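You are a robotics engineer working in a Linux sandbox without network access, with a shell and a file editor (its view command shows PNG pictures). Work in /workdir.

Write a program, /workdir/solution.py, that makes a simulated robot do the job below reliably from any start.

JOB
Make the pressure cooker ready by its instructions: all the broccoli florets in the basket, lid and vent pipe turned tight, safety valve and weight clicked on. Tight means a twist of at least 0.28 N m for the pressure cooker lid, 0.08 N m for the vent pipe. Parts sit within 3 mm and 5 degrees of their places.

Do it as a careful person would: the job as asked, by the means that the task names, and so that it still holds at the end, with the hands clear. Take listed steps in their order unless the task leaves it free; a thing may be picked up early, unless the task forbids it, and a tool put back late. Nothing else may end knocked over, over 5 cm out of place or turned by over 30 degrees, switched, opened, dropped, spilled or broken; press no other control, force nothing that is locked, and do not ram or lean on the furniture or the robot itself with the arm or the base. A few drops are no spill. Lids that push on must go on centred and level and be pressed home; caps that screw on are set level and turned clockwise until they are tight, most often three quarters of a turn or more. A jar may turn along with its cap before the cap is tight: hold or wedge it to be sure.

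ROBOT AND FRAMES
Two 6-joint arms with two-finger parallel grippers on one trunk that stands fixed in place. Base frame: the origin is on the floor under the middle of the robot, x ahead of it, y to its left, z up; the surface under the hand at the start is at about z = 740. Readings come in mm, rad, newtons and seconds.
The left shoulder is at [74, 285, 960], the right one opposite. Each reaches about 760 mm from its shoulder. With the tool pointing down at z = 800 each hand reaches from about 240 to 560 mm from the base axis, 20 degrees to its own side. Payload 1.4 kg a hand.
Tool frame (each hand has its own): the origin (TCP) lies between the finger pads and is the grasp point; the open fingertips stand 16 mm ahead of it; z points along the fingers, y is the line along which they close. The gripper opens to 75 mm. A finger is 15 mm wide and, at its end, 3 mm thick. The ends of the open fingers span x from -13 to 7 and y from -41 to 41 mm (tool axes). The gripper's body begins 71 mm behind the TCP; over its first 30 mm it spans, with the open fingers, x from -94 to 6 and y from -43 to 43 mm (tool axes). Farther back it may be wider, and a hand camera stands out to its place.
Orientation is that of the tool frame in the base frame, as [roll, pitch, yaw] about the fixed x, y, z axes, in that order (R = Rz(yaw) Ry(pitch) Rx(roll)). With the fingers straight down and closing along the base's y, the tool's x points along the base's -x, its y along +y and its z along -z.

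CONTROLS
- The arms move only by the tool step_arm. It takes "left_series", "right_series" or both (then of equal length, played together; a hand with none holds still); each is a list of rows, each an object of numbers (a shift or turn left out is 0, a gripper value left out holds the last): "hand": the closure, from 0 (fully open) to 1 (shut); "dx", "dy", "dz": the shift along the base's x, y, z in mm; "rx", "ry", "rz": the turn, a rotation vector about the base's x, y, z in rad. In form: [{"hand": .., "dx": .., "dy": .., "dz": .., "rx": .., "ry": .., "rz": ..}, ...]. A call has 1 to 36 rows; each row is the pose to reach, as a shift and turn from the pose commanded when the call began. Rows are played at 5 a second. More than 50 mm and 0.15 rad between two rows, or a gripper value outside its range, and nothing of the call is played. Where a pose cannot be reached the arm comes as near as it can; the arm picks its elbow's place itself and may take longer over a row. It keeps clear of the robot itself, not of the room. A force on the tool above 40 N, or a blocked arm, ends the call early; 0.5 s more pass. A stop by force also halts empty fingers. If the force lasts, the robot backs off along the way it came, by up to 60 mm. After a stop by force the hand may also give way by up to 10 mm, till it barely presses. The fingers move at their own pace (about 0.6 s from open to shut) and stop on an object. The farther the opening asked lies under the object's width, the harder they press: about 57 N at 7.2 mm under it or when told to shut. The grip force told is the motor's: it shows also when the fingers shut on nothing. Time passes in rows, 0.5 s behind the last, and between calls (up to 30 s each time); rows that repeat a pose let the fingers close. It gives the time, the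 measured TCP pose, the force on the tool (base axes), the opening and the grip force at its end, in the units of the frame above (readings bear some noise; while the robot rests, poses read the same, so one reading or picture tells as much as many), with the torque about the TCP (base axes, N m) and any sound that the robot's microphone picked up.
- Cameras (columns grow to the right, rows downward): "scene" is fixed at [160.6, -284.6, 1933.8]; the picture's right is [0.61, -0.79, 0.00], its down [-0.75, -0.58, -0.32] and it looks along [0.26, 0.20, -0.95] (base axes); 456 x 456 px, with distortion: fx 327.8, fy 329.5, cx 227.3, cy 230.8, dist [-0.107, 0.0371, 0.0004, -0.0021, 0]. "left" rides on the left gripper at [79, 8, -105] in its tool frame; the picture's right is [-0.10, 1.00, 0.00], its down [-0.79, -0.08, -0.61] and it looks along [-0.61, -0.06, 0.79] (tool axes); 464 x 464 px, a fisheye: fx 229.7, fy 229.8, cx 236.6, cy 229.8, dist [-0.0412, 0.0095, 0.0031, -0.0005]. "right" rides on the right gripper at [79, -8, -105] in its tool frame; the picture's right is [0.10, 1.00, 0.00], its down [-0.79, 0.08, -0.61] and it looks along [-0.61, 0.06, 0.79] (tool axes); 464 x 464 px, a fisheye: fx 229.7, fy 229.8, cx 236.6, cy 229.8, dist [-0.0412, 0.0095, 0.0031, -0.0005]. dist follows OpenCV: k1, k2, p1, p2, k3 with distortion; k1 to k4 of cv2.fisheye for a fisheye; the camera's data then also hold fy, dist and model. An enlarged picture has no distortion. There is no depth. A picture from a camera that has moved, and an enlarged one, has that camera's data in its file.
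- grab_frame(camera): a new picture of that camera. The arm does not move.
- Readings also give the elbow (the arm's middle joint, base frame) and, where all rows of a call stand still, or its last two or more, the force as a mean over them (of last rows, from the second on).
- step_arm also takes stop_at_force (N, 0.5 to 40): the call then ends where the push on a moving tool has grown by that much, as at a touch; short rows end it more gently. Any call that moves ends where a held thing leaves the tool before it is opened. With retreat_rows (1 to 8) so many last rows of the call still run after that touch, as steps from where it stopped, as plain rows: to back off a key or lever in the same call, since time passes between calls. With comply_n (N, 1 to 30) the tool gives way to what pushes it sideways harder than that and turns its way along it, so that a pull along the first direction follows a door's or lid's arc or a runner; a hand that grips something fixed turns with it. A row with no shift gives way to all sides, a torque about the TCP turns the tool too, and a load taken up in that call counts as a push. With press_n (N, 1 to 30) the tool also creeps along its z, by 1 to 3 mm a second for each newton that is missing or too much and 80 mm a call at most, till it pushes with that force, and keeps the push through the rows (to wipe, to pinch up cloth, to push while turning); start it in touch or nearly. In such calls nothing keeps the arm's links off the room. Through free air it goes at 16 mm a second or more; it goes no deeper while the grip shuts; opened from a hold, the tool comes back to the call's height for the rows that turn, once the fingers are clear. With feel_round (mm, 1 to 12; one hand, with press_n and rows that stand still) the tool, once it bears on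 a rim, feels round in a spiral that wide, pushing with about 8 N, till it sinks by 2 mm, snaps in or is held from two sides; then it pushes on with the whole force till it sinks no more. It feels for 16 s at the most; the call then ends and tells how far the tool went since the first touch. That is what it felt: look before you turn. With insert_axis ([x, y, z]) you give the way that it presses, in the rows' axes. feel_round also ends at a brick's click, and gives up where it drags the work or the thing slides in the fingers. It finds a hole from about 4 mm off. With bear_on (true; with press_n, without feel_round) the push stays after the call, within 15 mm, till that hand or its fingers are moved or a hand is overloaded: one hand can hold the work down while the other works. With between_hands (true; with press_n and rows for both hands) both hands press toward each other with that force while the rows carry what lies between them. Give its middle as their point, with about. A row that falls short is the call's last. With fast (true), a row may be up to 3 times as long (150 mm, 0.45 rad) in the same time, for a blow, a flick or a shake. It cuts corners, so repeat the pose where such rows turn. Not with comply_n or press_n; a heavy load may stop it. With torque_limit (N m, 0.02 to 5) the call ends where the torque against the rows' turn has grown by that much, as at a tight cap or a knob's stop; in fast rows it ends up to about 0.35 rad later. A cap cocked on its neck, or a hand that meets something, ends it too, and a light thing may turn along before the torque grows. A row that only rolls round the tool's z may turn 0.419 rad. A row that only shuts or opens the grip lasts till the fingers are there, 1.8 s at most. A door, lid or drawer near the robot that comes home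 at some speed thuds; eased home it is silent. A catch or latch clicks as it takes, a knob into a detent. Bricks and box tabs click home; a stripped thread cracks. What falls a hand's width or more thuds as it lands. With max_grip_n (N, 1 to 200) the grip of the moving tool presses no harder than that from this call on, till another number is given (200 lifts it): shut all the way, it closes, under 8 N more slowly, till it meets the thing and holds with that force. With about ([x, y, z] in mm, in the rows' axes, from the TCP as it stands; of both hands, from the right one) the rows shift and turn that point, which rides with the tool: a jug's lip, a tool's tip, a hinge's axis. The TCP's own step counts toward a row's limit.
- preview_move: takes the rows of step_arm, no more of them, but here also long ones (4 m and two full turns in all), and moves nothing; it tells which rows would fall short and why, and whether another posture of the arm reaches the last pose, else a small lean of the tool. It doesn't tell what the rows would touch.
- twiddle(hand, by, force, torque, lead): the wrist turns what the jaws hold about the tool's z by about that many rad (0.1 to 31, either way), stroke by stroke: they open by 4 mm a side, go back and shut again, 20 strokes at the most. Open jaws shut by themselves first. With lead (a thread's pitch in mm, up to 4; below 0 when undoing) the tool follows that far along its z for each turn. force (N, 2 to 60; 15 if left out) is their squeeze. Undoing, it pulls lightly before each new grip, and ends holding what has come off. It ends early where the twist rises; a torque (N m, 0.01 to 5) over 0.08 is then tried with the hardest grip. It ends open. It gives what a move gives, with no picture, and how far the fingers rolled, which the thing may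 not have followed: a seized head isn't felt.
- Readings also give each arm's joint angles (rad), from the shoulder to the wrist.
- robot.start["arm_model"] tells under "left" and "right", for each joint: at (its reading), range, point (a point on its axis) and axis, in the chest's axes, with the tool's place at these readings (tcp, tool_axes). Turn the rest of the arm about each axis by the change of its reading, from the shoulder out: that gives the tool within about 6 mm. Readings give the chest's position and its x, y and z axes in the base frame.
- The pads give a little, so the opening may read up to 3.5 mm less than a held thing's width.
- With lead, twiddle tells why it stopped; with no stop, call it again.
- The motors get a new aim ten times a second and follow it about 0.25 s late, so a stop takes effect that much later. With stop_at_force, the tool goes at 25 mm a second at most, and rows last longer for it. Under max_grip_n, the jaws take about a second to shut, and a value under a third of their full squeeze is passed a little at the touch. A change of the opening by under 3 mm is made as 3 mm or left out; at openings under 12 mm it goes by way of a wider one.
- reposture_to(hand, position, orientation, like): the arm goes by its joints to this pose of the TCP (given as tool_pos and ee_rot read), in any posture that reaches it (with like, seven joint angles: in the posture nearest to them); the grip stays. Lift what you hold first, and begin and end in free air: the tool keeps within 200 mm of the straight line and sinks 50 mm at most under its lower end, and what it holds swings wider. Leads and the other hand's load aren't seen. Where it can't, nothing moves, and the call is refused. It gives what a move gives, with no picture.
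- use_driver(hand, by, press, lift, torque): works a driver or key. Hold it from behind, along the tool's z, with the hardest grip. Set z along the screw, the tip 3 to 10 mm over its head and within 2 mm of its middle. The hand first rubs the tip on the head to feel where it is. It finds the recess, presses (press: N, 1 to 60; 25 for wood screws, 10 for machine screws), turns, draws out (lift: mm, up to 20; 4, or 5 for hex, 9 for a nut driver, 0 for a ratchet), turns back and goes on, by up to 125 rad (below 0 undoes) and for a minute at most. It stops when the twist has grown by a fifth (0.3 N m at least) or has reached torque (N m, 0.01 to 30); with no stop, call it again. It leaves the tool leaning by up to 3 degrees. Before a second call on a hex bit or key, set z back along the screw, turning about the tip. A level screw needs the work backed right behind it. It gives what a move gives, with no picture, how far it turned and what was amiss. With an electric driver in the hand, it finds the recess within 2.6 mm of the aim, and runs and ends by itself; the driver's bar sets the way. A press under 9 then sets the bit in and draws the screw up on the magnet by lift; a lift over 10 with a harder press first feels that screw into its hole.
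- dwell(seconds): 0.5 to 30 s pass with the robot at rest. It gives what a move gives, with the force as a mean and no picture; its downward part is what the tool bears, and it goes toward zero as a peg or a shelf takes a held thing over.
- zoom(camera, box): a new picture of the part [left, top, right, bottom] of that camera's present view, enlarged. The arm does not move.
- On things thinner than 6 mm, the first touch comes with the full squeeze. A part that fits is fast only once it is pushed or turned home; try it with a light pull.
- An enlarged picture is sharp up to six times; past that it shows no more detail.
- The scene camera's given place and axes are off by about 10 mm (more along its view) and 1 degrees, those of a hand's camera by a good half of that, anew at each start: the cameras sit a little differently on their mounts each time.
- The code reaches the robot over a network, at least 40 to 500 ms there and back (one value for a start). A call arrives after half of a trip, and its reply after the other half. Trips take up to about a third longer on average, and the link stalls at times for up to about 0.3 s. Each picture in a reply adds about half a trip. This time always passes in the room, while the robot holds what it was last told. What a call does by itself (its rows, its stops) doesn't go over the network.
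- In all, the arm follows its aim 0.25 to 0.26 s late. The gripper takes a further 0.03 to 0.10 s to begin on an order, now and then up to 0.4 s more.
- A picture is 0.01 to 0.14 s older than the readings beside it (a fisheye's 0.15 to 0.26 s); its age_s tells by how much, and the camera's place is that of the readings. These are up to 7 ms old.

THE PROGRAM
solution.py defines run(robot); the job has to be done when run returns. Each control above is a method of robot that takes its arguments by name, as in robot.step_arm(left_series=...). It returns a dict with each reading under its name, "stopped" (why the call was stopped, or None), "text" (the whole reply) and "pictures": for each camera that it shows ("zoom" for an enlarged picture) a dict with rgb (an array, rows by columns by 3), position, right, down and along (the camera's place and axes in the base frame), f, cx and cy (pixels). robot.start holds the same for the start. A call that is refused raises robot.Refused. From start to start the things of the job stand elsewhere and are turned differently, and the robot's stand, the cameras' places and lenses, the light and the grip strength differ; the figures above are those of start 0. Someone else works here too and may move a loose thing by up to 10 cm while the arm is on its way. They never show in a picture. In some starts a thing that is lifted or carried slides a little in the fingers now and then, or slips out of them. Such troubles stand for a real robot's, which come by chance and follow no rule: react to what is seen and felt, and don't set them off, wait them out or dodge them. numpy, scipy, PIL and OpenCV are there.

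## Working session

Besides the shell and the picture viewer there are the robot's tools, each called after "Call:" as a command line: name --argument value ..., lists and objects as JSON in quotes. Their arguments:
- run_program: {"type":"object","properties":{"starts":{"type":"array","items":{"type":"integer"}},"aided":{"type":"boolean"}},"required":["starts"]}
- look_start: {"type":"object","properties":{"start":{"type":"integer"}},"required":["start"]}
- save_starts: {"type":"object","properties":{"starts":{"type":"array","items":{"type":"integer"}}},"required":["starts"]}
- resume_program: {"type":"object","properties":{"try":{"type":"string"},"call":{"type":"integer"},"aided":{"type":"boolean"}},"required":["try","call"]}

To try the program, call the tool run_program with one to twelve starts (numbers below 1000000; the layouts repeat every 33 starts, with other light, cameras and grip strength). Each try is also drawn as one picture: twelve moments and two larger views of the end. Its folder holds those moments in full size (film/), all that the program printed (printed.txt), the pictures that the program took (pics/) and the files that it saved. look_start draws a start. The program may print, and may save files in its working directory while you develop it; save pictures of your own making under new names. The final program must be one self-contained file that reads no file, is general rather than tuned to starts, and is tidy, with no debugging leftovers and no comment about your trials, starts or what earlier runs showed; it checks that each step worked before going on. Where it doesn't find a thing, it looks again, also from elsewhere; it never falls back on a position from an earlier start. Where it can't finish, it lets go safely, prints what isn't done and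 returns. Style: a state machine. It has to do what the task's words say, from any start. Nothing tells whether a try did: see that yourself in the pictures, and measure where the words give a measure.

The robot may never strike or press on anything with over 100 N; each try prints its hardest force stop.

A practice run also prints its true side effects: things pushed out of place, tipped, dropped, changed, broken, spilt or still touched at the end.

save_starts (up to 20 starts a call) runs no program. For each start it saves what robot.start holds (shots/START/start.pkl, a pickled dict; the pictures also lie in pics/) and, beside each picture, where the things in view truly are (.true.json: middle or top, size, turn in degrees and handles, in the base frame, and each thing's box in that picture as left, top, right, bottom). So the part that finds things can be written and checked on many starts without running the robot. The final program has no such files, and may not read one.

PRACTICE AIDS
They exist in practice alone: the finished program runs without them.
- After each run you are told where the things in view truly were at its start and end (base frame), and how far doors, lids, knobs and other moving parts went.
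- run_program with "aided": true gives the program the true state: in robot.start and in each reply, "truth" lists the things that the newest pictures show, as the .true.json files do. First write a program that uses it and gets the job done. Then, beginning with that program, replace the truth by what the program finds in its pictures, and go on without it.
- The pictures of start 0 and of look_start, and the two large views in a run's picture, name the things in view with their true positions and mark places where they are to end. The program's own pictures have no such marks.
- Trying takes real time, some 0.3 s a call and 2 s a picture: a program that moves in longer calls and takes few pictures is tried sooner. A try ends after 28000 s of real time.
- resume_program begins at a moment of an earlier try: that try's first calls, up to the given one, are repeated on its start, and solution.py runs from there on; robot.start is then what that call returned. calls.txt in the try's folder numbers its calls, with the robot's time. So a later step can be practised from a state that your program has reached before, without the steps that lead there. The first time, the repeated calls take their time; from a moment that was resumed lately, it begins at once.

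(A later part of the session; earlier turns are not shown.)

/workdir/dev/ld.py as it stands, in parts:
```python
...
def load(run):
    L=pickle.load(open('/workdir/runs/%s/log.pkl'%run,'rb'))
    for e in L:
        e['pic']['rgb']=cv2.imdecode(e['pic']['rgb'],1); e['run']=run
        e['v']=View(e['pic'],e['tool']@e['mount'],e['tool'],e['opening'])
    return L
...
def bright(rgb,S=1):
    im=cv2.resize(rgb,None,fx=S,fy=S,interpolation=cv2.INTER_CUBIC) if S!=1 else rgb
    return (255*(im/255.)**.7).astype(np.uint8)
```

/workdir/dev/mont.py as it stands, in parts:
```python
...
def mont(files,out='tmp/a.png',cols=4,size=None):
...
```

```bash
cd /workdir/dev && cat src/00_head.py src/10_geom.py src/20_kin.py src/30_view.py
```

```text
"""Assemble the pressure cooker by its instruction card, as a state machine.

The arms' readings are some degrees off, so every fine move is steered by the hand camera:
models of the parts are fitted to its pictures and the hand moves relative to what it sees.
Lengths are in mm, angles in rad, poses are 4 x 4 matrices in the base frame.
"""
import functools

import cv2
import numpy as np
from scipy import ndimage
from scipy.spatial.transform import Rotation

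rad = np.radians
TABLE = 740.0
UP = np.array([0.0, 0.0, 1.0])


# ---------------------------------------------------------------- geometry

class Trouble(Exception):
    """A step did not work out."""


def norm(v):
    return float(np.linalg.norm(v))


def unit(v):
    v = np.asarray(v, float)
    return v / (np.linalg.norm(v, axis=-1, keepdims=True) + 1e-12)


def wrap(angle):
    return (angle + np.pi) % (2 * np.pi) - np.pi


def heading(v):
    return float(np.arctan2(v[1], v[0]))


def toward(angle):
    return np.array([np.cos(angle), np.sin(angle), 0.0])


def turn(vector):
    return cv2.Rodrigues(np.asarray(vector, float))[0]


def turn_vector(matrix):
    return Rotation.from_matrix(matrix).as_rotvec()


def turn_onto(a, b):
    """The shortest turn that takes direction a to direction b."""
    axis = np.cross(a, b)
    return turn(unit(axis) * np.arctan2(norm(axis), np.dot(a, b)))


def pose(place, axes=None):
    result = np.eye(4)
    result[:3, 3] = place
    if axes is not None:
        result[:3, :3] = axes
    return result


def inverse(frame):
    return pose(-frame[:3, :3].T @ frame[:3, 3], frame[:3, :3].T)


def apply(frame, points):
    return np.asarray(points, float) @ frame[:3, :3].T + frame[:3, 3]


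def shifted(frame, shift):
    return pose(frame[:3, 3] + shift, frame[:3, :3])


def raised(frame, height):
    return shifted(frame, height * UP)


def turned(frame, matrix, about=None):
    """The frame turned by a matrix in the base's axes, about a point or its own origin."""
    about = frame[:3, 3] if about is None else about
    return pose(about + matrix @ (frame[:3, 3] - about), matrix @ frame[:3, :3])


def blend(a, b, share):
    matrix = turn(share * turn_vector(b[:3, :3] @ a[:3, :3].T))
    return pose(a[:3, 3] + share * (b[:3, 3] - a[:3, 3]), matrix @ a[:3, :3])


def gap(a, b):
    """Distance and angle between two poses."""
    return norm(a[:3, 3] - b[:3, 3]), norm(turn_vector(a[:3, :3] @ b[:3, :3].T))


def tilt_of(frame):
    return float(np.arccos(np.clip(frame[2, 2], -1, 1)))


def flat_distance(a, b):
    return norm(np.subtract(a[:2], b[:2]))


def tool_axes(yaw, lean=0.0, lean_to=None):
    """Fingers down with the camera looking toward yaw, then leaning to point toward lean_to."""
    lean_to = yaw if lean_to is None else lean_to
    return turn(lean * toward(lean_to - np.pi / 2)) @ turn(yaw * UP) @ np.diag([-1.0, 1.0, -1.0])


def circle(radius, height=0.0, count=24, centre=(0.0, 0.0)):
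    angle = np.arange(count) * 2 * np.pi / count
    return np.stack([centre[0] + radius * np.cos(angle), centre[1] + radius * np.sin(angle),
                     np.full(count, float(height))], 1)


# ---------------------------------------------------------------- the arm's reach and the hand's shape

UPPER_ARM, FOREARM, FOREARM_BEND, SHOULDER_OUT = 264.0, 252.2, 0.240, 20.0
WRIST_DROP, HAND_LENGTH, HAND_CRANK = 73.9, 166.4, 45.0
FINGERTIP = 16.0
FULL_OPENING = 75.0


class Reach:
    """Where one arm can put its tool. A posture is azimuth, radius, height, pitch, side lean and roll."""

    def __init__(self, foot):
        self.foot = np.array(foot, float)

    def distance(self, place):
        return flat_distance(place, self.foot)

    def bearing(self, place):
        return heading(np.subtract(place[:2], self.foot[:2]))

    def posture(self, tool):
        cross = apply(tool, [-HAND_CRANK, 0, -HAND_LENGTH]) - self.foot
        azimuth = heading(cross)
        axes = turn(-azimuth * UP) @ tool[:3, :3]
        pitch = np.arctan2(axes[0, 2], -axes[2, 2])
        side = np.arcsin(np.clip(axes[1, 2], -1, 1))
        rest = turn([-side, 0, 0]) @ turn([0, pitch, 0]) @ axes
        roll = heading(-rest[:, 0])
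        return np.array([azimuth, np.hypot(*cross[:2]), cross[2], pitch, side, roll])

    def tool(self, posture):
        azimuth, radius, height, pitch, side, roll = posture
        axes = turn(azimuth * UP) @ turn([0, -pitch, 0]) @ turn([side, 0, 0]) @ tool_axes(roll)
        cross = self.foot + radius * toward(azimuth) + height * UP
        return pose(cross + axes @ [HAND_CRANK, 0, HAND_LENGTH], axes)

    def slack(self, tool):
        """How far the pose is inside the arm's limits, in mm (a hundredth of a rad counts as one)."""
        _, radius, height, pitch, side, roll = self.posture(tool)
        out = radius - WRIST_DROP * np.sin(pitch) - SHOULDER_OUT
        up = height + WRIST_DROP * np.cos(pitch)
        span = np.hypot(out, up)
        bend = np.arccos(np.clip((span ** 2 - UPPER_ARM ** 2 - FOREARM ** 2) / (2 * UPPER_ARM * FOREARM), -1, 1))
        shoulder = np.arctan2(out, up) - np.arctan2(FOREARM * np.sin(bend), UPPER_ARM + FOREARM * np.cos(bend))
        elbow = bend + FOREARM_BEND
        wrist = np.pi - pitch - shoulder - elbow
        joints = min(2.95 - elbow, shoulder + 0.6, 1.51 - abs(wrist), 1.35 - abs(side), 2.0 - abs(roll))
        return min(UPPER_ARM + FOREARM - 7 - span, out - 110, 100 * joints)


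def hand_shape(opening):
    """Balls (x, y, z, radius) in the tool frame that fill the fingers, the gripper's body and the camera."""
    balls = []
    for side in (-1, 1):
        for x, z, thick, radius in ((-2, 13, 3, 3), (2, 2, 5, 4), (-9, 2, 5, 4), (0, -16, 12, 6), (-17, -16, 10, 6),
                                    (-2, -38, 22, 9), (-38, -38, 16, 8), (-8, -60, 34, 10), (-45, -60, 30, 10),
                                    (-66, -56, 16, 8), (-86, -70, 20, 9)):
            balls.append((x, side * (opening / 2 + max(thick - radius, radius / 2)), z, radius))
        balls += [(x, side * 32, -88, 13) for x in (-6, -44, -82)]
    balls += [(-44, 0, -120, 32), (-44, 0, -166, 34), (-90, 0, -180, 40), (-44, 0, -230, 45)]
    balls += [(x, 0, -135 + 0.16 * (x + 16), 8) for x in (0, 20, 40, 60)] + [(88, 0, -116, 26)]
    return np.array(balls, float)


def hand_blocks(opening):
    """Convex blocks in the tool frame that cover what the hand camera sees of its own hand."""
    tip = [(7, 0, 17), (8, 2, 15), (8.5, 6.5, -13.5), (8.5, 0, -13.5), (-5, 0, 17), (-19, 0, 0), (-31, 0, -13.5)]
    root = [(8.5, 6.5, -13.5), (8.5, 0, -13.5), (-31, 0, -13.5), (9.5, 22.5, -52), (10, 26, -68), (10, 0, -68),
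            (-44, 0, -29.5), (-90, 0, -68), (-90, 20, -68)]
    blocks = [(np.array(block) + [0, opening / 2, 0]) * [1, side, 1] for block in (tip, root) for side in (-1, 1)]
    for xs, ys, zs in (((-94, 10), (-50, 50), (-105, -60)), ((-76, -10), (-34, 34), (-190, -100))):
        blocks.append(np.array([(x, y, z) for x in xs for y in ys for z in zs], float))
    return blocks


def clearance(tool, balls, posts):
    """Least distance of the balls from the table and from upright cylinders (x, y, radius, top)."""
    centres = apply(tool, balls[:, :3])
    least = np.min(centres[:, 2] - balls[:, 3]) - TABLE
    if len(posts):
        beside = np.linalg.norm(centres[:, None, :2] - posts[:, :2], axis=2) - posts[:, 2]
        above = centres[:, 2:] - posts[:, 3]
        apart = np.hypot(np.maximum(beside, 0), np.maximum(above, 0)) + np.minimum(np.maximum(beside, above), 0)
        least = min(least, np.min(apart - balls[:, 3:]))
    return float(least)


# ---------------------------------------------------------------- pictures

class View:
    """One picture of a hand camera, with the camera's and the tool's pose at that moment."""

    def __init__(self, picture, camera, tool, opening):
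        self.rgb = np.asarray(picture["rgb"])
        self.size = self.rgb.shape[0]
        self.focal = np.array([picture["f"], picture.get("fy", picture["f"])], float)
        self.centre = np.array([picture["cx"], picture["cy"]], float)
        self.fisheye = np.array(picture["dist"], float) if picture.get("model") == "fisheye" else None
        self.camera, self.tool, self.opening = camera, tool, opening
        self.eye = camera[:3, 3]

    def spread(self, angle):
        square = angle * angle
        k = self.fisheye
        return 1 + square * (k[0] + square * (k[1] + square * (k[2] + square * k[3])))

    def project(self, points):
        local = (np.asarray(points, float) - self.eye) @ self.camera[:3, :3]
        if self.fisheye is None:
            flat = local[..., :2] / np.maximum(local[..., 2:], 1.0)
        else:
            off = np.linalg.norm(local[..., :2], axis=-1, keepdims=True) + 1e-9
            angle = np.arctan2(off, local[..., 2:])
            flat = local[..., :2] / off * angle * self.spread(angle)
        return flat * self.focal + self.centre

    def rays(self, pixels):
        flat = (np.asarray(pixels, float) - self.centre) / self.focal
        if self.fisheye is None:
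            local = np.concatenate([flat, np.ones_like(flat[..., :1])], -1)
        else:
            off = np.linalg.norm(flat, axis=-1, keepdims=True) + 1e-9
            angle = off
            for _ in range(6):
                angle = off / self.spread(angle)
            local = np.concatenate([flat / off * np.sin(angle), np.cos(angle)], -1)
        return unit(local) @ self.camera[:3, :3].T

    def on_level(self, pixels, height):
        rays = self.rays(pixels)
        return self.eye + rays * (height - self.eye[2]) / np.minimum(rays[..., 2:], -1e-3)

    def sample(self, image, pixels):
        pixels = np.asarray(pixels, np.float32)
        flat = pixels.reshape(-1, pixels.shape[-2], 2)
        values = cv2.remap(image, flat[..., 0], flat[..., 1], cv2.INTER_LINEAR, borderMode=cv2.BORDER_REPLICATE)
        return values.reshape(pixels.shape[:-1] + image.shape[2:])

    def logs(self, blur):
        return np.log(cv2.GaussianBlur(self.rgb.astype(np.float32), (0, 0), blur) + 8)

    def clear(self):
        """1 where the picture shows the room, 0 on the hand itself and outside the lens's circle."""
        mask = np.ones((self.size, self.size), np.uint8)
        for block in hand_blocks(self.opening):
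            corners = apply(self.tool, block)
            points = corners[:, None] + np.linspace(0, 1, 5)[:, None, None, None] * (corners - corners[:, None])
            pixels = np.clip(self.project(points.reshape(-1, 3)), -20000, 20000)
            cv2.fillConvexPoly(mask, cv2.convexHull(np.round(pixels).astype(np.int32)), 0)
        if self.fisheye is not None:
            rows, columns = np.indices(mask.shape)
            mask[np.hypot(columns - self.centre[0], rows - self.centre[1]) > 1.03 * self.focal[0]] = 0
        return cv2.erode(mask, np.ones((5, 5), np.uint8), borderType=cv2.BORDER_CONSTANT, borderValue=0)

    def shows(self, pixels):
        columns, rows = np.moveaxis(np.clip(np.round(pixels), 0, self.size - 1).astype(int), -1, 0)
        return self.clear[rows, columns] > 0

    def sharp(self):
        return self.logs(0.7 if self.focal[0] < 500 else 1.1)
```

```bash
cd /workdir/dev && cat src/35_fit.py src/40_parts.py src/50_arm.py; cat build.sh dbg.py ld.py
```

```text
# ---------------------------------------------------------------- fitting edge models to pictures

# What changes in the logarithms of red, green and blue on leaving a thing across its edge.
ANY = (0.0, 0.0, 0.0)
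GREY = (1.0, 0.0, -1.0)
DARK = (0.6, 0.3, 0.0)
BRIGHT = (-0.2, -0.3, -0.5)
BLUE = (0.7, 0.0, -0.7)
RED = (-0.7, 0.7, 0.0)
BRASS = (0.0, -1.0, 1.0)


def edges(points, along, outward, colour, weight=1.0):
    """Rows of point, tangent, outward direction, colour change and weight, in a thing's own frame."""
    rows = np.empty((len(points), 13))
    rows[:, :3], rows[:, 3:6], rows[:, 6:9], rows[:, 9:12], rows[:, 12] = points, along, outward, colour, weight
    return rows


def rim(radius, height, colour, count=60, weight=1.0, centre=(0.0, 0.0)):
    outward = circle(1.0, 0.0, count)
    return edges(circle(radius, height, count, centre), np.cross(UP, outward), outward, colour, weight)


def wire(middles, along, thickness, eye, colour, weight=1.0):
    """Both flanks of a round wire, as seen from the eye."""
    side = unit(np.cross(along, middles - eye))
    return np.vstack([edges(middles + sign * thickness / 2 * side, along, sign * side, colour, weight)
                      for sign in (-1, 1)])


def hoop(radius, height, thickness, eye, colour, count=60, weight=1.0):
    along = np.cross(UP, circle(1.0, 0.0, count))
    return wire(circle(radius, height, count), along, thickness, eye, colour, weight)


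def turned_body(profile, centre=(0.0, 0.0), count=48):
    return np.vstack([circle(radius, height, count, centre) for radius, height in profile])


def as_seen(points, eye, toward_point):
    """The points on a picture plane across the line of sight."""
    local = (points - eye) @ turn_onto(UP, unit(toward_point - eye))
    return (1000 * local[:, :2] / np.maximum(local[:, 2:], 1.0)).astype(np.float32)


def outline(body, eye, colour, count=48, weight=1.0):
    """The outline of a convex body, given by its corners, as seen from the eye."""
    middle = body.mean(0)
    flat = as_seen(body, eye, middle)
    order = cv2.convexHull(flat, returnPoints=False)[:, 0]
    order = np.r_[order, order[0]]
    run = np.r_[0, np.cumsum(np.linalg.norm(np.diff(flat[order], axis=0), axis=1))]
    at = np.interp((np.arange(count) + 0.5) / count * run[-1], run, np.arange(len(order)))
    a, b = body[order[at.astype(int)]], body[order[at.astype(int) + 1]]
    points = a + (at % 1)[:, None] * (b - a)
    return edges(points, unit(b - a), unit(points - middle), colour, weight)


def not_behind(rows, body, eye, margin=6.0):
    """The rows that a convex body does not cover."""
    middle = body.mean(0)
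    hull = cv2.convexHull(as_seen(body, eye, middle))
    depth = [cv2.pointPolygonTest(hull, (float(x), float(y)), True) for x, y in as_seen(rows[:, :3], eye, middle)]
    return rows[np.array(depth) < -margin] if len(rows) else rows


def seen_through(rows, radius, height, eye):
    """The rows that show through a round opening."""
    share = (height - rows[:, 2:3]) / (eye[2] - rows[:, 2:3])
    return rows[np.linalg.norm(rows[:, :2] + share * (eye[:2] - rows[:, :2]), axis=1) < radius]


class Probe:
    """The picture's edges near a model's edges: where they lie across them, and how each shift moves the model."""

    def __init__(self, view, rows, frame, reach, pivot):
        points = apply(frame, rows[:, :3])
        pixels = view.project(points)
        slopes = np.stack([view.project(points + 0.1 * axis) - pixels for axis in np.eye(3)], 2) / 0.1
        along = unit(np.einsum("nij,nj->ni", slopes, rows[:, 3:6] @ frame[:3, :3].T))
        outward = np.einsum("nij,nj->ni", slopes, rows[:, 6:9] @ frame[:3, :3].T)
        normal = along[:, ::-1] * [1, -1]
        normal *= np.where(np.sum(normal * outward, 1, keepdims=True) < 0, -1, 1)
        push = np.einsum("ni,nij->nj", normal, slopes)
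        self.jacobian = np.hstack([push, np.cross(points - pivot, push)])
        self.weight = rows[:, 12] * view.shows(pixels)
        self.total = rows[:, 12].sum()

        offsets = np.arange(-reach - 2, reach + 3)
        across = pixels[:, None] + offsets[:, None] * normal[:, None]
        values = sum(view.sample(view.sharp, across + step * along[:, None]) for step in (-1.5, 0, 1.5)) / 3
        change = values[:, 2:] - values[:, :-2]
        signed = np.einsum("nkc,nc->nk", change, rows[:, 9:12])
        response = np.where(rows[:, 9:12].any(1)[:, None], signed, np.linalg.norm(change, axis=2) * 0.45)
        before, middle, after = response[:, :-2], response[:, 1:-1], response[:, 2:]
        peaks = np.where((middle > before) & (middle >= after) & view.shows(across[:, 2:-2]), middle, 0)
        best = np.argsort(-peaks, 1)[:, :min(6, reach)]
        fine = 0.5 * (before - after) / np.minimum(before - 2 * middle + after, -1e-6)
        self.place = best - reach + np.clip(np.take_along_axis(fine, best, 1), -0.5, 0.5)
        height = np.maximum(np.take_along_axis(peaks, best, 1) - 0.015, 0)
        self.strength = height / (height + 0.06)

    def match(self, change, width):
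        return self.strength * np.exp(-0.5 * ((self.place - (self.jacobian @ change)[:, None]) / width) ** 2)

    def scores(self, changes, width):
        grid = np.arange(-80, 81)
        table = np.max(self.strength[:, None] * np.exp(-0.5 * ((self.place[:, None] - grid[:, None]) / width) ** 2), 2)
        columns = np.clip(np.round(self.jacobian @ changes.T).astype(int) + 80, 0, 160)
        return self.weight @ np.take_along_axis(table, columns, 1) / max(self.weight.sum(), 1e-6)


class Fit:
    """A pose with the mean strength of the edges that bear it out and the share of the model in view."""

    def __init__(self, frame, score, seen):
        self.frame, self.score, self.seen = frame, score, seen
        self.place = frame[:3, 3]


def fit(view, model, guess, leeway, search=0.0, height=0.0):
    """Fit model(eye) from a guess. leeway: how far the guess may be off across, up, in tilt and in yaw.

    search is the width in mm over which other starting points are tried; height is that of the pivot.
    """
    across, up, tilt, yaw = leeway
    information = 1 / np.array([across, across, up, tilt, tilt, yaw]) ** 2

    def probe(frame, reach):
        rows = model(apply(inverse(frame), view.eye))
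        return Probe(view, rows, frame, reach, apply(frame, height * UP))

    def moved(frame, change):
        return shifted(turned(frame, turn(change[3:]), apply(frame, height * UP)), change[:3])

    def offset(frame):
        return np.r_[apply(frame, height * UP) - apply(guess, height * UP),
                     turn_vector(frame[:3, :3] @ guess[:3, :3].T)]

    def refine(frame, widths):
        for width in widths:
            edge, change, off = probe(frame, int(3 * width) + 3), np.zeros(6), offset(frame)
            for _ in range(5):
                match = edge.match(change, width)
                mass = match.sum(1) + 1e-9
                weight = 0.3 * edge.weight * match.max(1) * mass / (mass + 0.1) / width ** 2
                wanted = np.sum(match * edge.place, 1) / mass
                normal = edge.jacobian.T * weight
                change = np.linalg.solve(normal @ edge.jacobian + np.diag(information),
                                         normal @ wanted - information * off)
            frame = moved(frame, change)
        seen = edge.weight.sum()
        return Fit(frame, edge.weight @ edge.match(change, 1.0).max(1) / max(seen, 1e-6), seen / max(edge.total, 1e-6))

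    starts = [guess]
    if search:
        pivot = apply(guess, height * UP)
        sight = turn_onto(UP, unit(pivot - view.eye))
        scale = norm(view.project(pivot + sight[:, 0]) - view.project(pivot))
        reach = int(np.clip(search * scale, 4, 45))
        steps = np.arange(-reach, reach + 1, 1.5) / scale
        depths = np.linspace(-1.5, 1.5, 7) * min(up, across)
        grid = np.stack(np.meshgrid(steps, steps, depths, indexing="ij"), -1)
        changes = np.hstack([grid.reshape(-1, 3) @ sight.T, np.zeros((grid[..., 0].size, 3))])
        scores = probe(guess, reach + 6).scores(changes, 1.6).reshape(grid.shape[:3])
        tops = np.flatnonzero(scores == ndimage.maximum_filter(scores, 3))
        starts += [moved(guess, changes[top]) for top in tops[np.argsort(-scores.flat[tops])[:6]]]
    rough = [refine(start, (3.0, 2.0, 1.3)) for start in starts]
    best = max(rough, key=lambda one: one.score * one.seen ** 0.25 - 0.004 * information @ offset(one.frame) ** 2)
    return refine(best.frame, (1.0, 0.8))


# ---------------------------------------------------------------- the parts' shapes (origin under the middle, z up)

def finger_edges(opening):
    corners = np.array([(6.6, 0.0, 16.9), (8.1, 1.7, 14.0), (8.7, 6.4, -13.4), (9.5, 21.8, -51.7),
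                        (-4.6, 0.0, 16.7), (-19.2, 0.0, 0.0), (-34.0, 0.1, -17.6)])
    rows = []
    for side in (-1, 1):
        points = (corners + [0, opening / 2, 0]) * [1, side, 1]
        for a, b, count, weight, outward in ((0, 1, 4, 3, UP), (1, 2, 14, 1, (0, side, 0)), (2, 3, 24, 1, (0, side, 0)),
                                             (0, 4, 4, 1, (0, -side, 0)), (4, 5, 8, 1, (0, -side, 0)),
                                             (5, 6, 10, 1, (0, -side, 0))):
            share = (np.arange(count)[:, None] + 0.5) / count
            rows.append(edges(points[a] + share * (points[b] - points[a]), unit(points[b] - points[a]), outward,
                              (0.8, 0.2, -0.3), weight))
    return np.vstack(rows)


# ---------------------------------------------------------------- moving one arm

class Arm:
    """One arm with its hand camera. Moves are closed on the readings, which takes out the arm's sag."""

    def __init__(self, robot, side, readings):
        self.robot, self.side, self.readings = robot, side, readings
        foot = np.add(robot.start["arm_model"][side]["point"][0], robot.start["chest position"])
        self.reach = Reach([foot[0], foot[1], robot.start["chest position"][2]])
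        self.lens = robot.start["pictures"][side]
        self.mount = inverse(self.tool) @ self.camera_as_told(self.lens)
        self.stopped = None
        self.text = ""

    @property
    def tool(self):
        angles = self.readings[self.side + "_ee_rot"]
        return pose(self.readings[self.side + "_tool_pos"], Rotation.from_euler("xyz", angles).as_matrix())

    @property
    def opening(self):
        return self.readings[self.side + "_opening"]

    @property
    def force(self):
        return np.array(self.readings[self.side + "_wrist_force"], float)

    @staticmethod
    def camera_as_told(picture):
        axes = np.array([picture["right"], picture["down"], picture["along"]], float).T
        return pose(picture["position"], Rotation.from_matrix(axes).as_matrix())

    def call(self, control, **arguments):
        try:
            reply = getattr(self.robot, control)(**arguments)
        except self.robot.Refused as refusal:
            raise Trouble("%s was refused: %s" % (control, refusal))
        self.readings.update({key: value for key, value in reply.items() if key.startswith(("left_", "right_"))})
        self.stopped, self.text = reply.get("stopped"), reply.get("text", "")
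        return reply

    def view(self, box=None):
        if box is None:
            picture = self.call("grab_frame", camera=self.side)["pictures"][self.side]
        else:
            picture = self.call("zoom", camera=self.side, box=[float(edge) for edge in box])["pictures"]["zoom"]
        return View(picture, self.tool @ self.mount, self.tool, self.opening)

    def close_view(self, place, radius):
        """An enlarged picture of a ball of that radius."""
        whole = View(self.lens, self.tool @ self.mount, self.tool, self.opening)
        half = np.clip(whole.focal[0] * radius / norm(place - whole.eye), whole.size / 12, whole.size / 3)
        middle = np.clip(whole.project(place), half, whole.size - half)
        return self.view(np.r_[middle - half, middle + half])

    def play(self, path, opening=None, rest=1, **options):
        """Run through the poses, five a second. True if nothing stopped the arm."""
        path = list(path) + [path[-1]] * rest
        for first in range(0, len(path), 36):
            start, rows = self.tool, []
            for step in path[first:first + 36]:
                change = np.r_[step[:3, 3] - start[:3, 3], turn_vector(step[:3, :3] @ start[:3, :3].T)]
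                rows.append(dict(zip(("dx", "dy", "dz", "rx", "ry", "rz"), map(float, change))))
                if opening is not None:
                    rows[-1]["hand"] = float(np.clip(1 - opening / FULL_OPENING, 0, 1))
            self.call("step_arm", **{self.side + "_series": rows}, **options)
            if self.stopped:
                return False
        return True

    @staticmethod
    def paced(way, speed):
        """Poses along a densely sampled way, a fifth of a second apart, with a soft start and stop."""
        steps = [gap(a, b) for a, b in zip(way, way[1:])]
        time = np.r_[0, np.cumsum([max(length / speed, angle / min(0.5, speed / 100)) for length, angle in steps])]
        count = int(np.ceil(5 * time[-1])) + 1
        weights = np.minimum(np.minimum(np.arange(count), np.arange(count)[::-1]) + 1, 2)
        places = np.interp(np.cumsum(weights) / weights.sum() * time[-1], time, np.arange(len(way)))
        return [blend(way[int(at)], way[min(int(at) + 1, len(way) - 1)], at % 1) for at in places]

    def line(self, goal, speed=80.0, **options):
        return self.play(self.paced([self.tool, goal], speed), **options)

    def settle(self, goal, speed=60.0, within=0.8, tries=3):
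        """Go straight to the goal and trim until the readings agree with it."""
        for _ in range(tries):
            if not self.line(goal, speed):
                raise Trouble("the %s arm was stopped: %s" % (self.side, self.stopped))
            length, angle = gap(self.tool, goal)
            if length < within and angle < rad(0.8):
                break

    def set_opening(self, opening, **options):
        self.play([self.tool], opening, rest=2, **options)

    def sweep(self, start, goal):
        """A way that swings about the arm's foot, so that it stays within reach."""
        a, b = self.reach.posture(start), self.reach.posture(goal)
        length, angle = gap(start, goal)
        count = int(max(length / 25, max(angle, abs(b[5] - a[5])) / 0.15)) + 2
        way = []
        for share in np.linspace(0, 1, count):
            step = self.reach.tool(a + share * (b - a))
            step[2, 3] = start[2, 3] + share * (goal[2, 3] - start[2, 3])
            way.append(step)
        return way

    def drawn_in(self, tool):
        """The pose, moved toward the arm's foot as far as it needs to be within reach."""
        inward = -toward(self.reach.bearing(tool[:3, 3]))
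        for distance in range(0, 90, 6):
            if self.reach.slack(shifted(tool, distance * inward)) > 0:
                return shifted(tool, distance * inward)
        return tool

    def route(self, goal, posts, balls):
        """The lowest way up, across and down that keeps the balls clear of the posts."""
        start, best = self.tool, None
        ends = min(clearance(start, balls, posts), clearance(goal, balls, posts))
        for height in np.arange(min(start[2, 3], goal[2, 3]), TABLE + 330, 15.0):
            a = self.drawn_in(raised(start, max(0.0, height - start[2, 3])))
            b = self.drawn_in(raised(goal, max(0.0, height - goal[2, 3])))
            across = self.sweep(a, b)
            slack = min(self.reach.slack(step) for step in across)
            room = min(clearance(step, balls, posts) for step in across)
            shafts = min(clearance(blend(end, top, share), balls, posts)
                         for end, top in ((start, a), (goal, b)) for share in (0.3, 0.6))
            merit = min(room - 18, 0) + min(shafts - min(ends, 8) + 2, 0) + 2 * min(slack + 5, 0)
            if best is None or merit > best[0]:
                best = (merit, [start] + across + [goal])
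            if merit >= 0:
                break
        return best[1] if best else [start, goal]

    def travel(self, goal, posts, load=None, speed=170.0, opening=None):
        balls = hand_shape(max(self.opening, opening or 0.0))
        if load is not None:
            balls = np.vstack([balls, load])
        if not self.play(self.paced(self.route(goal, posts, balls), speed), opening):
            raise Trouble("the %s arm was stopped on its way: %s" % (self.side, self.stopped))
        if gap(self.tool, goal)[0] > 4:
            self.settle(goal, within=3.0)
#!/bin/bash
cd /workdir; cat dev/src/*.py "$@" > solution.py; python3 -m py_compile solution.py


# ---- development only
import pickle, time
np.set_printoptions(precision=2, suppress=True, linewidth=200)
LOG = []
TAG = ['']
TRUTH = {}
_call = Arm.call
def _logged_call(self, control, **arguments):
    reply = _call(self, control, **arguments)
    if 'pictures' in reply and len(reply['pictures']):
        p = dict(list(reply['pictures'].values())[0])
        ok, jpg = cv2.imencode('.png', p['rgb'])
        p['rgb'] = jpg
        for t in reply.get('truth') or []:
            TRUTH[t['name']] = t
        LOG.append(dict(tag=TAG[0], side=self.side, pic=p, tool=self.tool, mount=self.mount.copy(), opening=self.opening, t=reply.get('t'),
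                        q=self.readings.get(self.side + '_joint angles'), truth=reply.get('truth')))
    return reply
Arm.call = _logged_call
def save_log():
    pickle.dump(LOG, open('log.pkl', 'wb'))
def scene_truth(robot):
    return robot.grab_frame(camera='scene').get('truth')
import sys, pickle, glob; sys.path.insert(0,'/workdir'); sys.path.insert(0,'/workdir/dev')
import numpy as np, cv2
np.set_printoptions(precision=2, suppress=True, linewidth=200)
for f in sorted(glob.glob('/workdir/dev/src/*.py')): exec(compile(open(f).read(),f,'exec'))
from mont import mont
def load(run):
    L=pickle.load(open('/workdir/runs/%s/log.pkl'%run,'rb'))
    for e in L:
        e['pic']['rgb']=cv2.imdecode(e['pic']['rgb'],1); e['run']=run
        e['v']=View(e['pic'],e['tool']@e['mount'],e['tool'],e['opening'])
    return L
def truths(L):
    T={}
    for e in L:
        for t in e['truth'] or []: T[(t['name'].split()[-1] if 'board' not in t['name'] else t['name'].split()[1],tuple(t['centre']))]=t
    return T
def dots(im,v,X,col=(0,255,0),S=1):
    for u in v.project(X):
        if np.all(np.abs(u)<5000):
            u=np.round((u+.5)*S-.5).astype(int)
            if 0<=u[0]<im.shape[1] and 0<=u[1]<im.shape[0]: im[u[1],u[0]]=col
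def bright(rgb,S=1):
    im=cv2.resize(rgb,None,fx=S,fy=S,interpolation=cv2.INTER_CUBIC) if S!=1 else rgb
    return (255*(im/255.)**.7).astype(np.uint8)
```

View /workdir/start0/pics/000_scene.png

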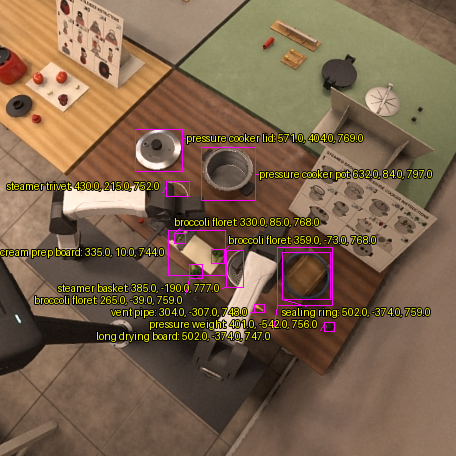

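```bash
cd /workdir && cat dev/e5.py dev/geo.py dev/mont.py; ls shots/0/pics; cat shots/0/pics/*scene.true.json | head -c 5000; ls runs/007_start0 runs/007_start0/pics | head -80
```

```text
SIZES={'pot':(95,114),'trivet':(73,25),'basket':(73,74),'floret':(30,48),'ring':(87,24),'lid':(97,58),'valve':(9,21),'pipe':(18,18),'weight':(15,33)}
def run(robot):
    R=dict(robot.start); arms={s:Arm(robot,s,R) for s in ('left','right')}
    rng=np.random.default_rng(int(abs(R['left_tool_pos'][1])*10))
    seen={}
    def note(tr):
        for t in tr: seen[(t['name'],tuple(t['centre']))]=t
    note(robot.start['truth'])
    posts=np.array([[520,50,250,860.]])
    def park(a):
        sg=1 if a.side=='left' else -1
        a.travel(a.reach.tool([sg*rad(45),270,200,rad(10),0,0]),posts)
    try:
        park(arms['right'])
        for s,sg in (('left',1),('right',-1)):
            a=arms[s]
            for az,rr,hh,pt in ((-45,300,240,5),(-20,300,230,25),(15,300,230,25),(35,280,240,0),(-5,280,240,0)):
                a.travel(a.reach.tool([sg*rad(az),rr,hh,rad(pt),0,0]),posts,opening=75)
                TAG[0]='survey'; a.view(); note(LOG[-1]['truth'])
            for op in (75,30,0):
                a.set_opening(op); TAG[0]='tips%d'%op; a.close_view(apply(a.tool,[0,0,5]),op/2+20)
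            a.set_opening(75)
            park(a)
        things=[(t['name'].split()[-1],np.array(t['centre'])) for t in seen.values() if t['name'].split()[-1] in SIZES]
        posts=np.array([[c[0],c[1],SIZES[n][0],TABLE+SIZES[n][1]] for n,c in things])
        for s,names in (('left',['valve','trivet','lid','pot','floret','basket']),('right',['basket','ring','pipe','weight'])):
            a=arms[s]
            for n in names:
                for c in [c for m,c in things if m==n][:2]:
                    for k,h in enumerate((70,28) if n!='floret' else (60,)):
                        p=np.r_[c[:2],TABLE+SIZES[n][1]+h]; b=a.reach.bearing(p)
                        if n in('ring','pot'): p=p-toward(b)*(83 if n=='ring' else 84*k)
                        yaw=b+rng.uniform(-1.6,1.6)*(k==1)
                        for lean in range(0,62,4):
                            g=pose(p,tool_axes(yaw,rad(lean),b))
                            if a.reach.slack(g)>5 and clearance(g,hand_shape(50),posts)>8: break
                        else: print('no view',n,k); continue
                        a.travel(g,posts,opening=50)
                        TAG[0]=n; a.view()
                        if n in('valve','pipe','weight','lid'):
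                            TAG[0]=n+'_z'; a.close_view(np.r_[c[:2],c[2]+(5 if n=='lid' else 0)],65 if n=='lid' else 32)
                        if gap(a.tool,g)[0]>4: print('short',n,gap(a.tool,g))
            park(a)
    finally:
        save_log()
import sys; sys.path.insert(0,'dev')
from ld import *
import ld
def calibrated(run):
    L=load(run)
    for s in ('left','right'):
        e=[e for e in L if e['side']==s and e['tag']=='tips75'][0]
        F=fit(e['v'],lambda eye:finger_edges(e['opening']),e['tool'],(12,12,.008,.008),search=9)
        M=inverse(F.frame)@e['v'].camera
        for e in L:
            if e['side']==s: e['mount']=M; e['v']=View(e['pic'],e['tool']@M,e['tool'],e['opening'])
    return L
def scan(items,rr,zz,colour,st=.5,n=5,flt=None):
    R=np.arange(*rr,st); Z=np.arange(*zz,st); S=np.zeros((len(Z),len(R))); A=circle(1,0,72)
    for v,F in items:
        im=v.sharp; gx=cv2.Sobel(im,cv2.CV_32F,1,0)/4; gy=cv2.Sobel(im,cv2.CV_32F,0,1)/4
        for i,z in enumerate(Z):
            X=apply(F,R[:,None,None]*A+z*UP); u=v.project(X); t=unit(np.roll(u,1,1)-np.roll(u,-1,1)); nrm=t[...,::-1]*[1,-1]
            nrm*=np.sign(np.sum(nrm*(u-u.mean(1,keepdims=True)),-1,keepdims=True))
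            g=v.sample(gx,u)*nrm[...,:1]+v.sample(gy,u)*nrm[...,1:]
            r=np.maximum(g@np.array(colour),0) if any(colour) else np.linalg.norm(g,axis=-1)*.45
            m=v.shows(u); S[i]+=np.sum(r/(r+.15)*m,1)/(m.sum(1)+5)/len(items)
    m=(S==ndimage.maximum_filter(S,5)); i,j=np.nonzero(m); o=np.argsort(-S[i,j])[:n]
    return [(round(float(R[j[k]]),2),round(float(Z[i[k]]),2),round(float(S[i[k],j[k]]),2)) for k in o]
def show(v,F,model,S=1):
    im=bright(v.rgb,S); r=model(apply(inverse(F),v.eye)); u=v.project(apply(F,r[:,:3]))
    for p in u[v.shows(u)]: cv2.circle(im,tuple(int(round(k)) for k in (p+.5)*S-.5),0 if S==1 else 1,(0,255,0),-1)
    return im
import sys
from PIL import Image, ImageDraw
def mont(files,out='tmp/a.png',cols=4,size=None):
    ims=[Image.open(f).convert('RGB') if isinstance(f,str) else Image.fromarray(f) for f in files]
    w=size or max(i.width for i in ims)
    cols=min(cols,len(ims))
    W=Image.new('RGB',(w*cols,w*((len(ims)+cols-1)//cols)))
    for i,m in enumerate(ims):
        if size: m=m.resize((size,int(size*m.height/m.width)),Image.LANCZOS)
        if isinstance(files[i],str): ImageDraw.Draw(m).text((2,2),files[i].split('/')[-1][:-4],fill=(255,255,0))
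        W.paste(m,((i%cols)*w,(i//cols)*w))
    W.save(out)
if __name__=='__main__':
    a=sys.argv[1:]; cols=4; size=None
    while a[0].startswith('-'):
        if a[0]=='-c': cols=int(a[1])
        if a[0]=='-s': size=int(a[1])
        a=a[2:]
    mont(a,cols=cols,size=size)
000_left.json
000_left.png
000_left.true.json
000_right.json
000_right.png
000_right.true.json
000_scene.json
000_scene.png
000_scene.true.json
{"time_s": 0.0, "things": [{"name": "pressure cooker pot", "centre": [632.0, 84.0, 797.0], "size": [244.0, 184.0, 114.0], "yaw": -95.0, "tilt": 0, "foot_top_z": [740.0, 854.0], "box": [201, 147, 255, 200]}, {"name": "steamer trivet", "centre": [430.0, 215.0, 752.0], "size": [145.0, 145.0, 25.0], "yaw": -81.0, "tilt": 0, "foot_top_z": [740.0, 765.0], "box": [166, 181, 189, 196]}, {"name": "steamer basket", "centre": [385.0, -190.0, 777.0], "size": [146.0, 146.0, 74.0], "yaw": -90.0, "tilt": 0, "foot_top_z": [740.0, 814.0], "box": [226, 250, 243, 287]}, {"name": "broccoli floret", "centre": [330.0, 85.0, 768.0], "size": [46.0, 50.0, 40.0], "yaw": -90.0, "tilt": 0, "foot_top_z": [748.0, 788.0], "box": [174, 233, 185, 243]}, {"name": "broccoli floret", "centre": [265.0, -39.0, 759.0], "size": [46.0, 50.0, 41.0], "yaw": -173.0, "tilt": 49, "foot_top_z": [723.0, 795.0], "box": [189, 264, 202, 278]}, {"name": "broccoli floret", "centre": [359.0, -73.0, 768.0], "size": [46.0, 49.0, 40.0], "yaw": -64.0, "tilt": 0, "foot_top_z": [748.0, 788.0], "box": [211, 249, 224, 263]}, {"name": "sealing ring", "centre": [502.0, -374.0, 759.0], "size": [174.0, 174.0, 9.0], "yaw": -96.0, "tilt": 0, "foot_top_z": [755.0, 764.0], "box": [282, 252, 330, 299]}, {"name": "pressure cooker lid", "centre": [571.0, 404.0, 769.0], "size": [195.0, 195.0, 58.0], "yaw": -68.0, "tilt": 0, "foot_top_z":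 [740.0, 798.0], "box": [135, 129, 182, 171]}, {"name": "safety valve", "centre": [292.0, 248.0, 750.0], "size": [18.0, 18.0, 20.0], "yaw": 51.0, "tilt": 0, "foot_top_z": [740.0, 760.0]}, {"name": "vent pipe", "centre": [304.0, -307.0, 748.0], "size": [17.0, 20.0, 32.0], "yaw": -84.0, "tilt": 90, "foot_top_z": [740.0, 757.0], "box": [254, 304, 264, 312]}, {"name": "pressure weight", "centre": [401.0, -542.0, 756.0], "size": [30.0, 30.0, 33.0], "yaw": -161.0, "tilt": 0, "foot_top_z": [740.0, 773.0], "box": [324, 322, 334, 331]}, {"name": "cream prep board", "centre": [335.0, 10.0, 744.0], "size": [210.0, 85.0, 8.0], "yaw": -90.0, "tilt": 0, "foot_top_z": [740.0, 748.0], "box": [168, 230, 225, 275]}, {"name": "long drying board", "centre": [502.0, -374.0, 747.0], "size": [110.0, 190.0, 15.0], "yaw": -96.0, "tilt": 0, "foot_top_z": [740.0, 755.0], "box": [277, 247, 332, 305]}, {"name": "valve holder", "centre": [360.0, 360.0, 744.0], "size": [48.0, 46.0, 9.0], "yaw": -90.0, "tilt": 0, "foot_top_z": [740.0, 749.0]}]}runs/007_start0:
calls.txt
film
film.png
log.pkl
pics
printed.txt
solution.py

runs/007_start0/pics:
000_left.json
000_left.png
000_right.json
000_right.png
000_scene.json
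000_scene.png
004_left.json
004_left.png
006_left.json
006_left.png
008_left.json
008_left.png
011_left.json
011_left.png
013_left.json
013_left.png
016_zoom.json
016_zoom.png
018_zoom.json
018_zoom.png
020_zoom.json
020_zoom.png
025_right.json
025_right.png
028_right.json
028_right.png
030_right.json
030_right.png
032_right.json
032_right.png
035_right.json
035_right.png
037_zoom.json
037_zoom.png
040_zoom.json
040_zoom.png
042_zoom.json
042_zoom.png
047_left.json
047_left.png
048_zoom.json
048_zoom.png
051_left.json
051_left.png
052_zoom.json
052_zoom.png
054_left.json
054_left.png
057_left.json
057_left.png
059_left.json
059_left.png
060_zoom.json
060_zoom.png
063_left.json
063_left.png
064_zoom.json
064_zoom.png
066_left.json
066_left.png
069_left.json
069_left.png
071_left.json
071_left.png
074_left.json
074_left.png
076_left.json
076_left.png
080_right.json
080_right.png
```

```bash
cd /workdir && cat > tmp/t1.py <<'E'
import sys; sys.path.insert(0,'dev')
from geo import *
ims=[]
for run in ('007_start0','007_start8','007_start11'):
    L=load(run)
    print(run,[ (e['side'][0],e['tag']) for e in L if e['tag'].endswith('_z')])
    for tag in ('valve_z','pipe_z','weight_z'):
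        ims+=[bright(e['v'].rgb) for e in L if e['tag']==tag][:2]
mont(ims,cols=6,size=300)
E
python3 tmp/t1.py
```

```text
007_start0 [('l', 'valve_z'), ('l', 'valve_z'), ('l', 'lid_z'), ('l', 'lid_z'), ('r', 'pipe_z'), ('r', 'pipe_z'), ('r', 'weight_z'), ('r', 'weight_z')]
007_start8 [('l', 'valve_z'), ('l', 'valve_z'), ('l', 'lid_z'), ('r', 'pipe_z'), ('r', 'pipe_z'), ('r', 'weight_z'), ('r', 'weight_z')]
007_start11 [('l', 'valve_z'), ('l', 'valve_z'), ('r', 'pipe_z'), ('r', 'pipe_z'), ('r', 'weight_z'), ('r', 'weight_z')]
```

View /workdir/tmp/a.png

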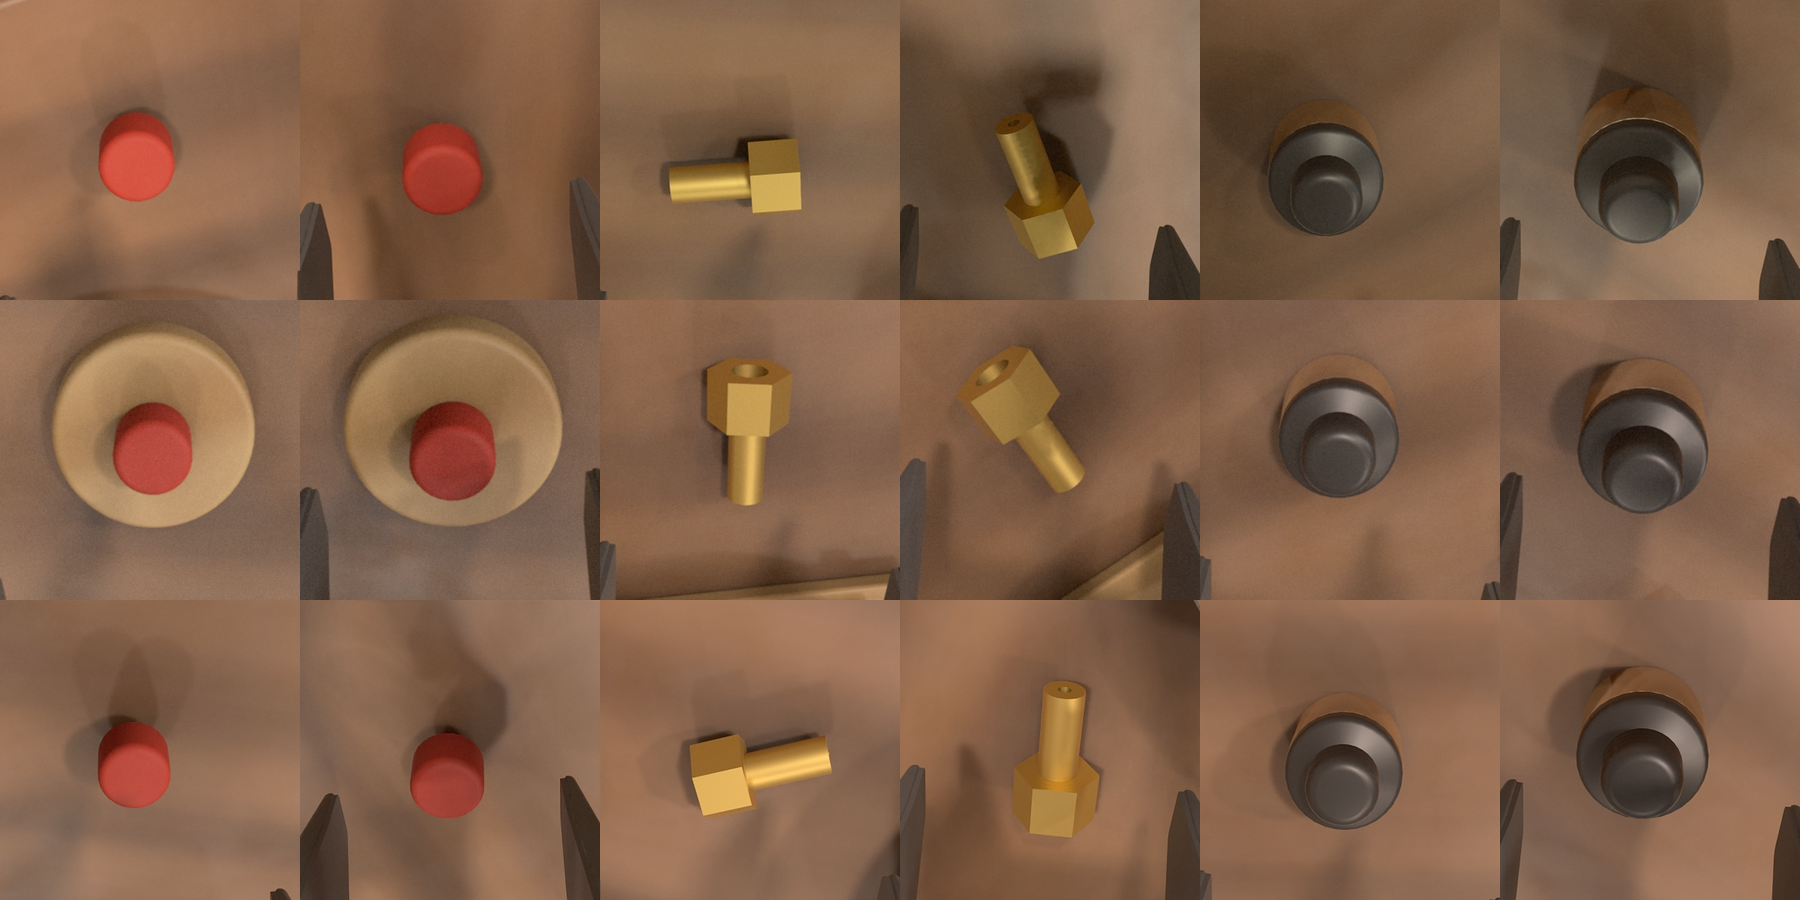

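```bash
cd /workdir && cat > tmp/t1.py <<'E'
import sys; sys.path.insert(0,'dev')
from geo import *
ims=[]
for run in ('007_start0','007_start8'):
    L=load(run)
    for tag in ('lid','lid_z'):
        ims+=[bright(e['v'].rgb) for e in L if e['tag']==tag][:2]
mont(ims,cols=3,size=560)
E
python3 tmp/t1.py
```

```text
(no output)
```

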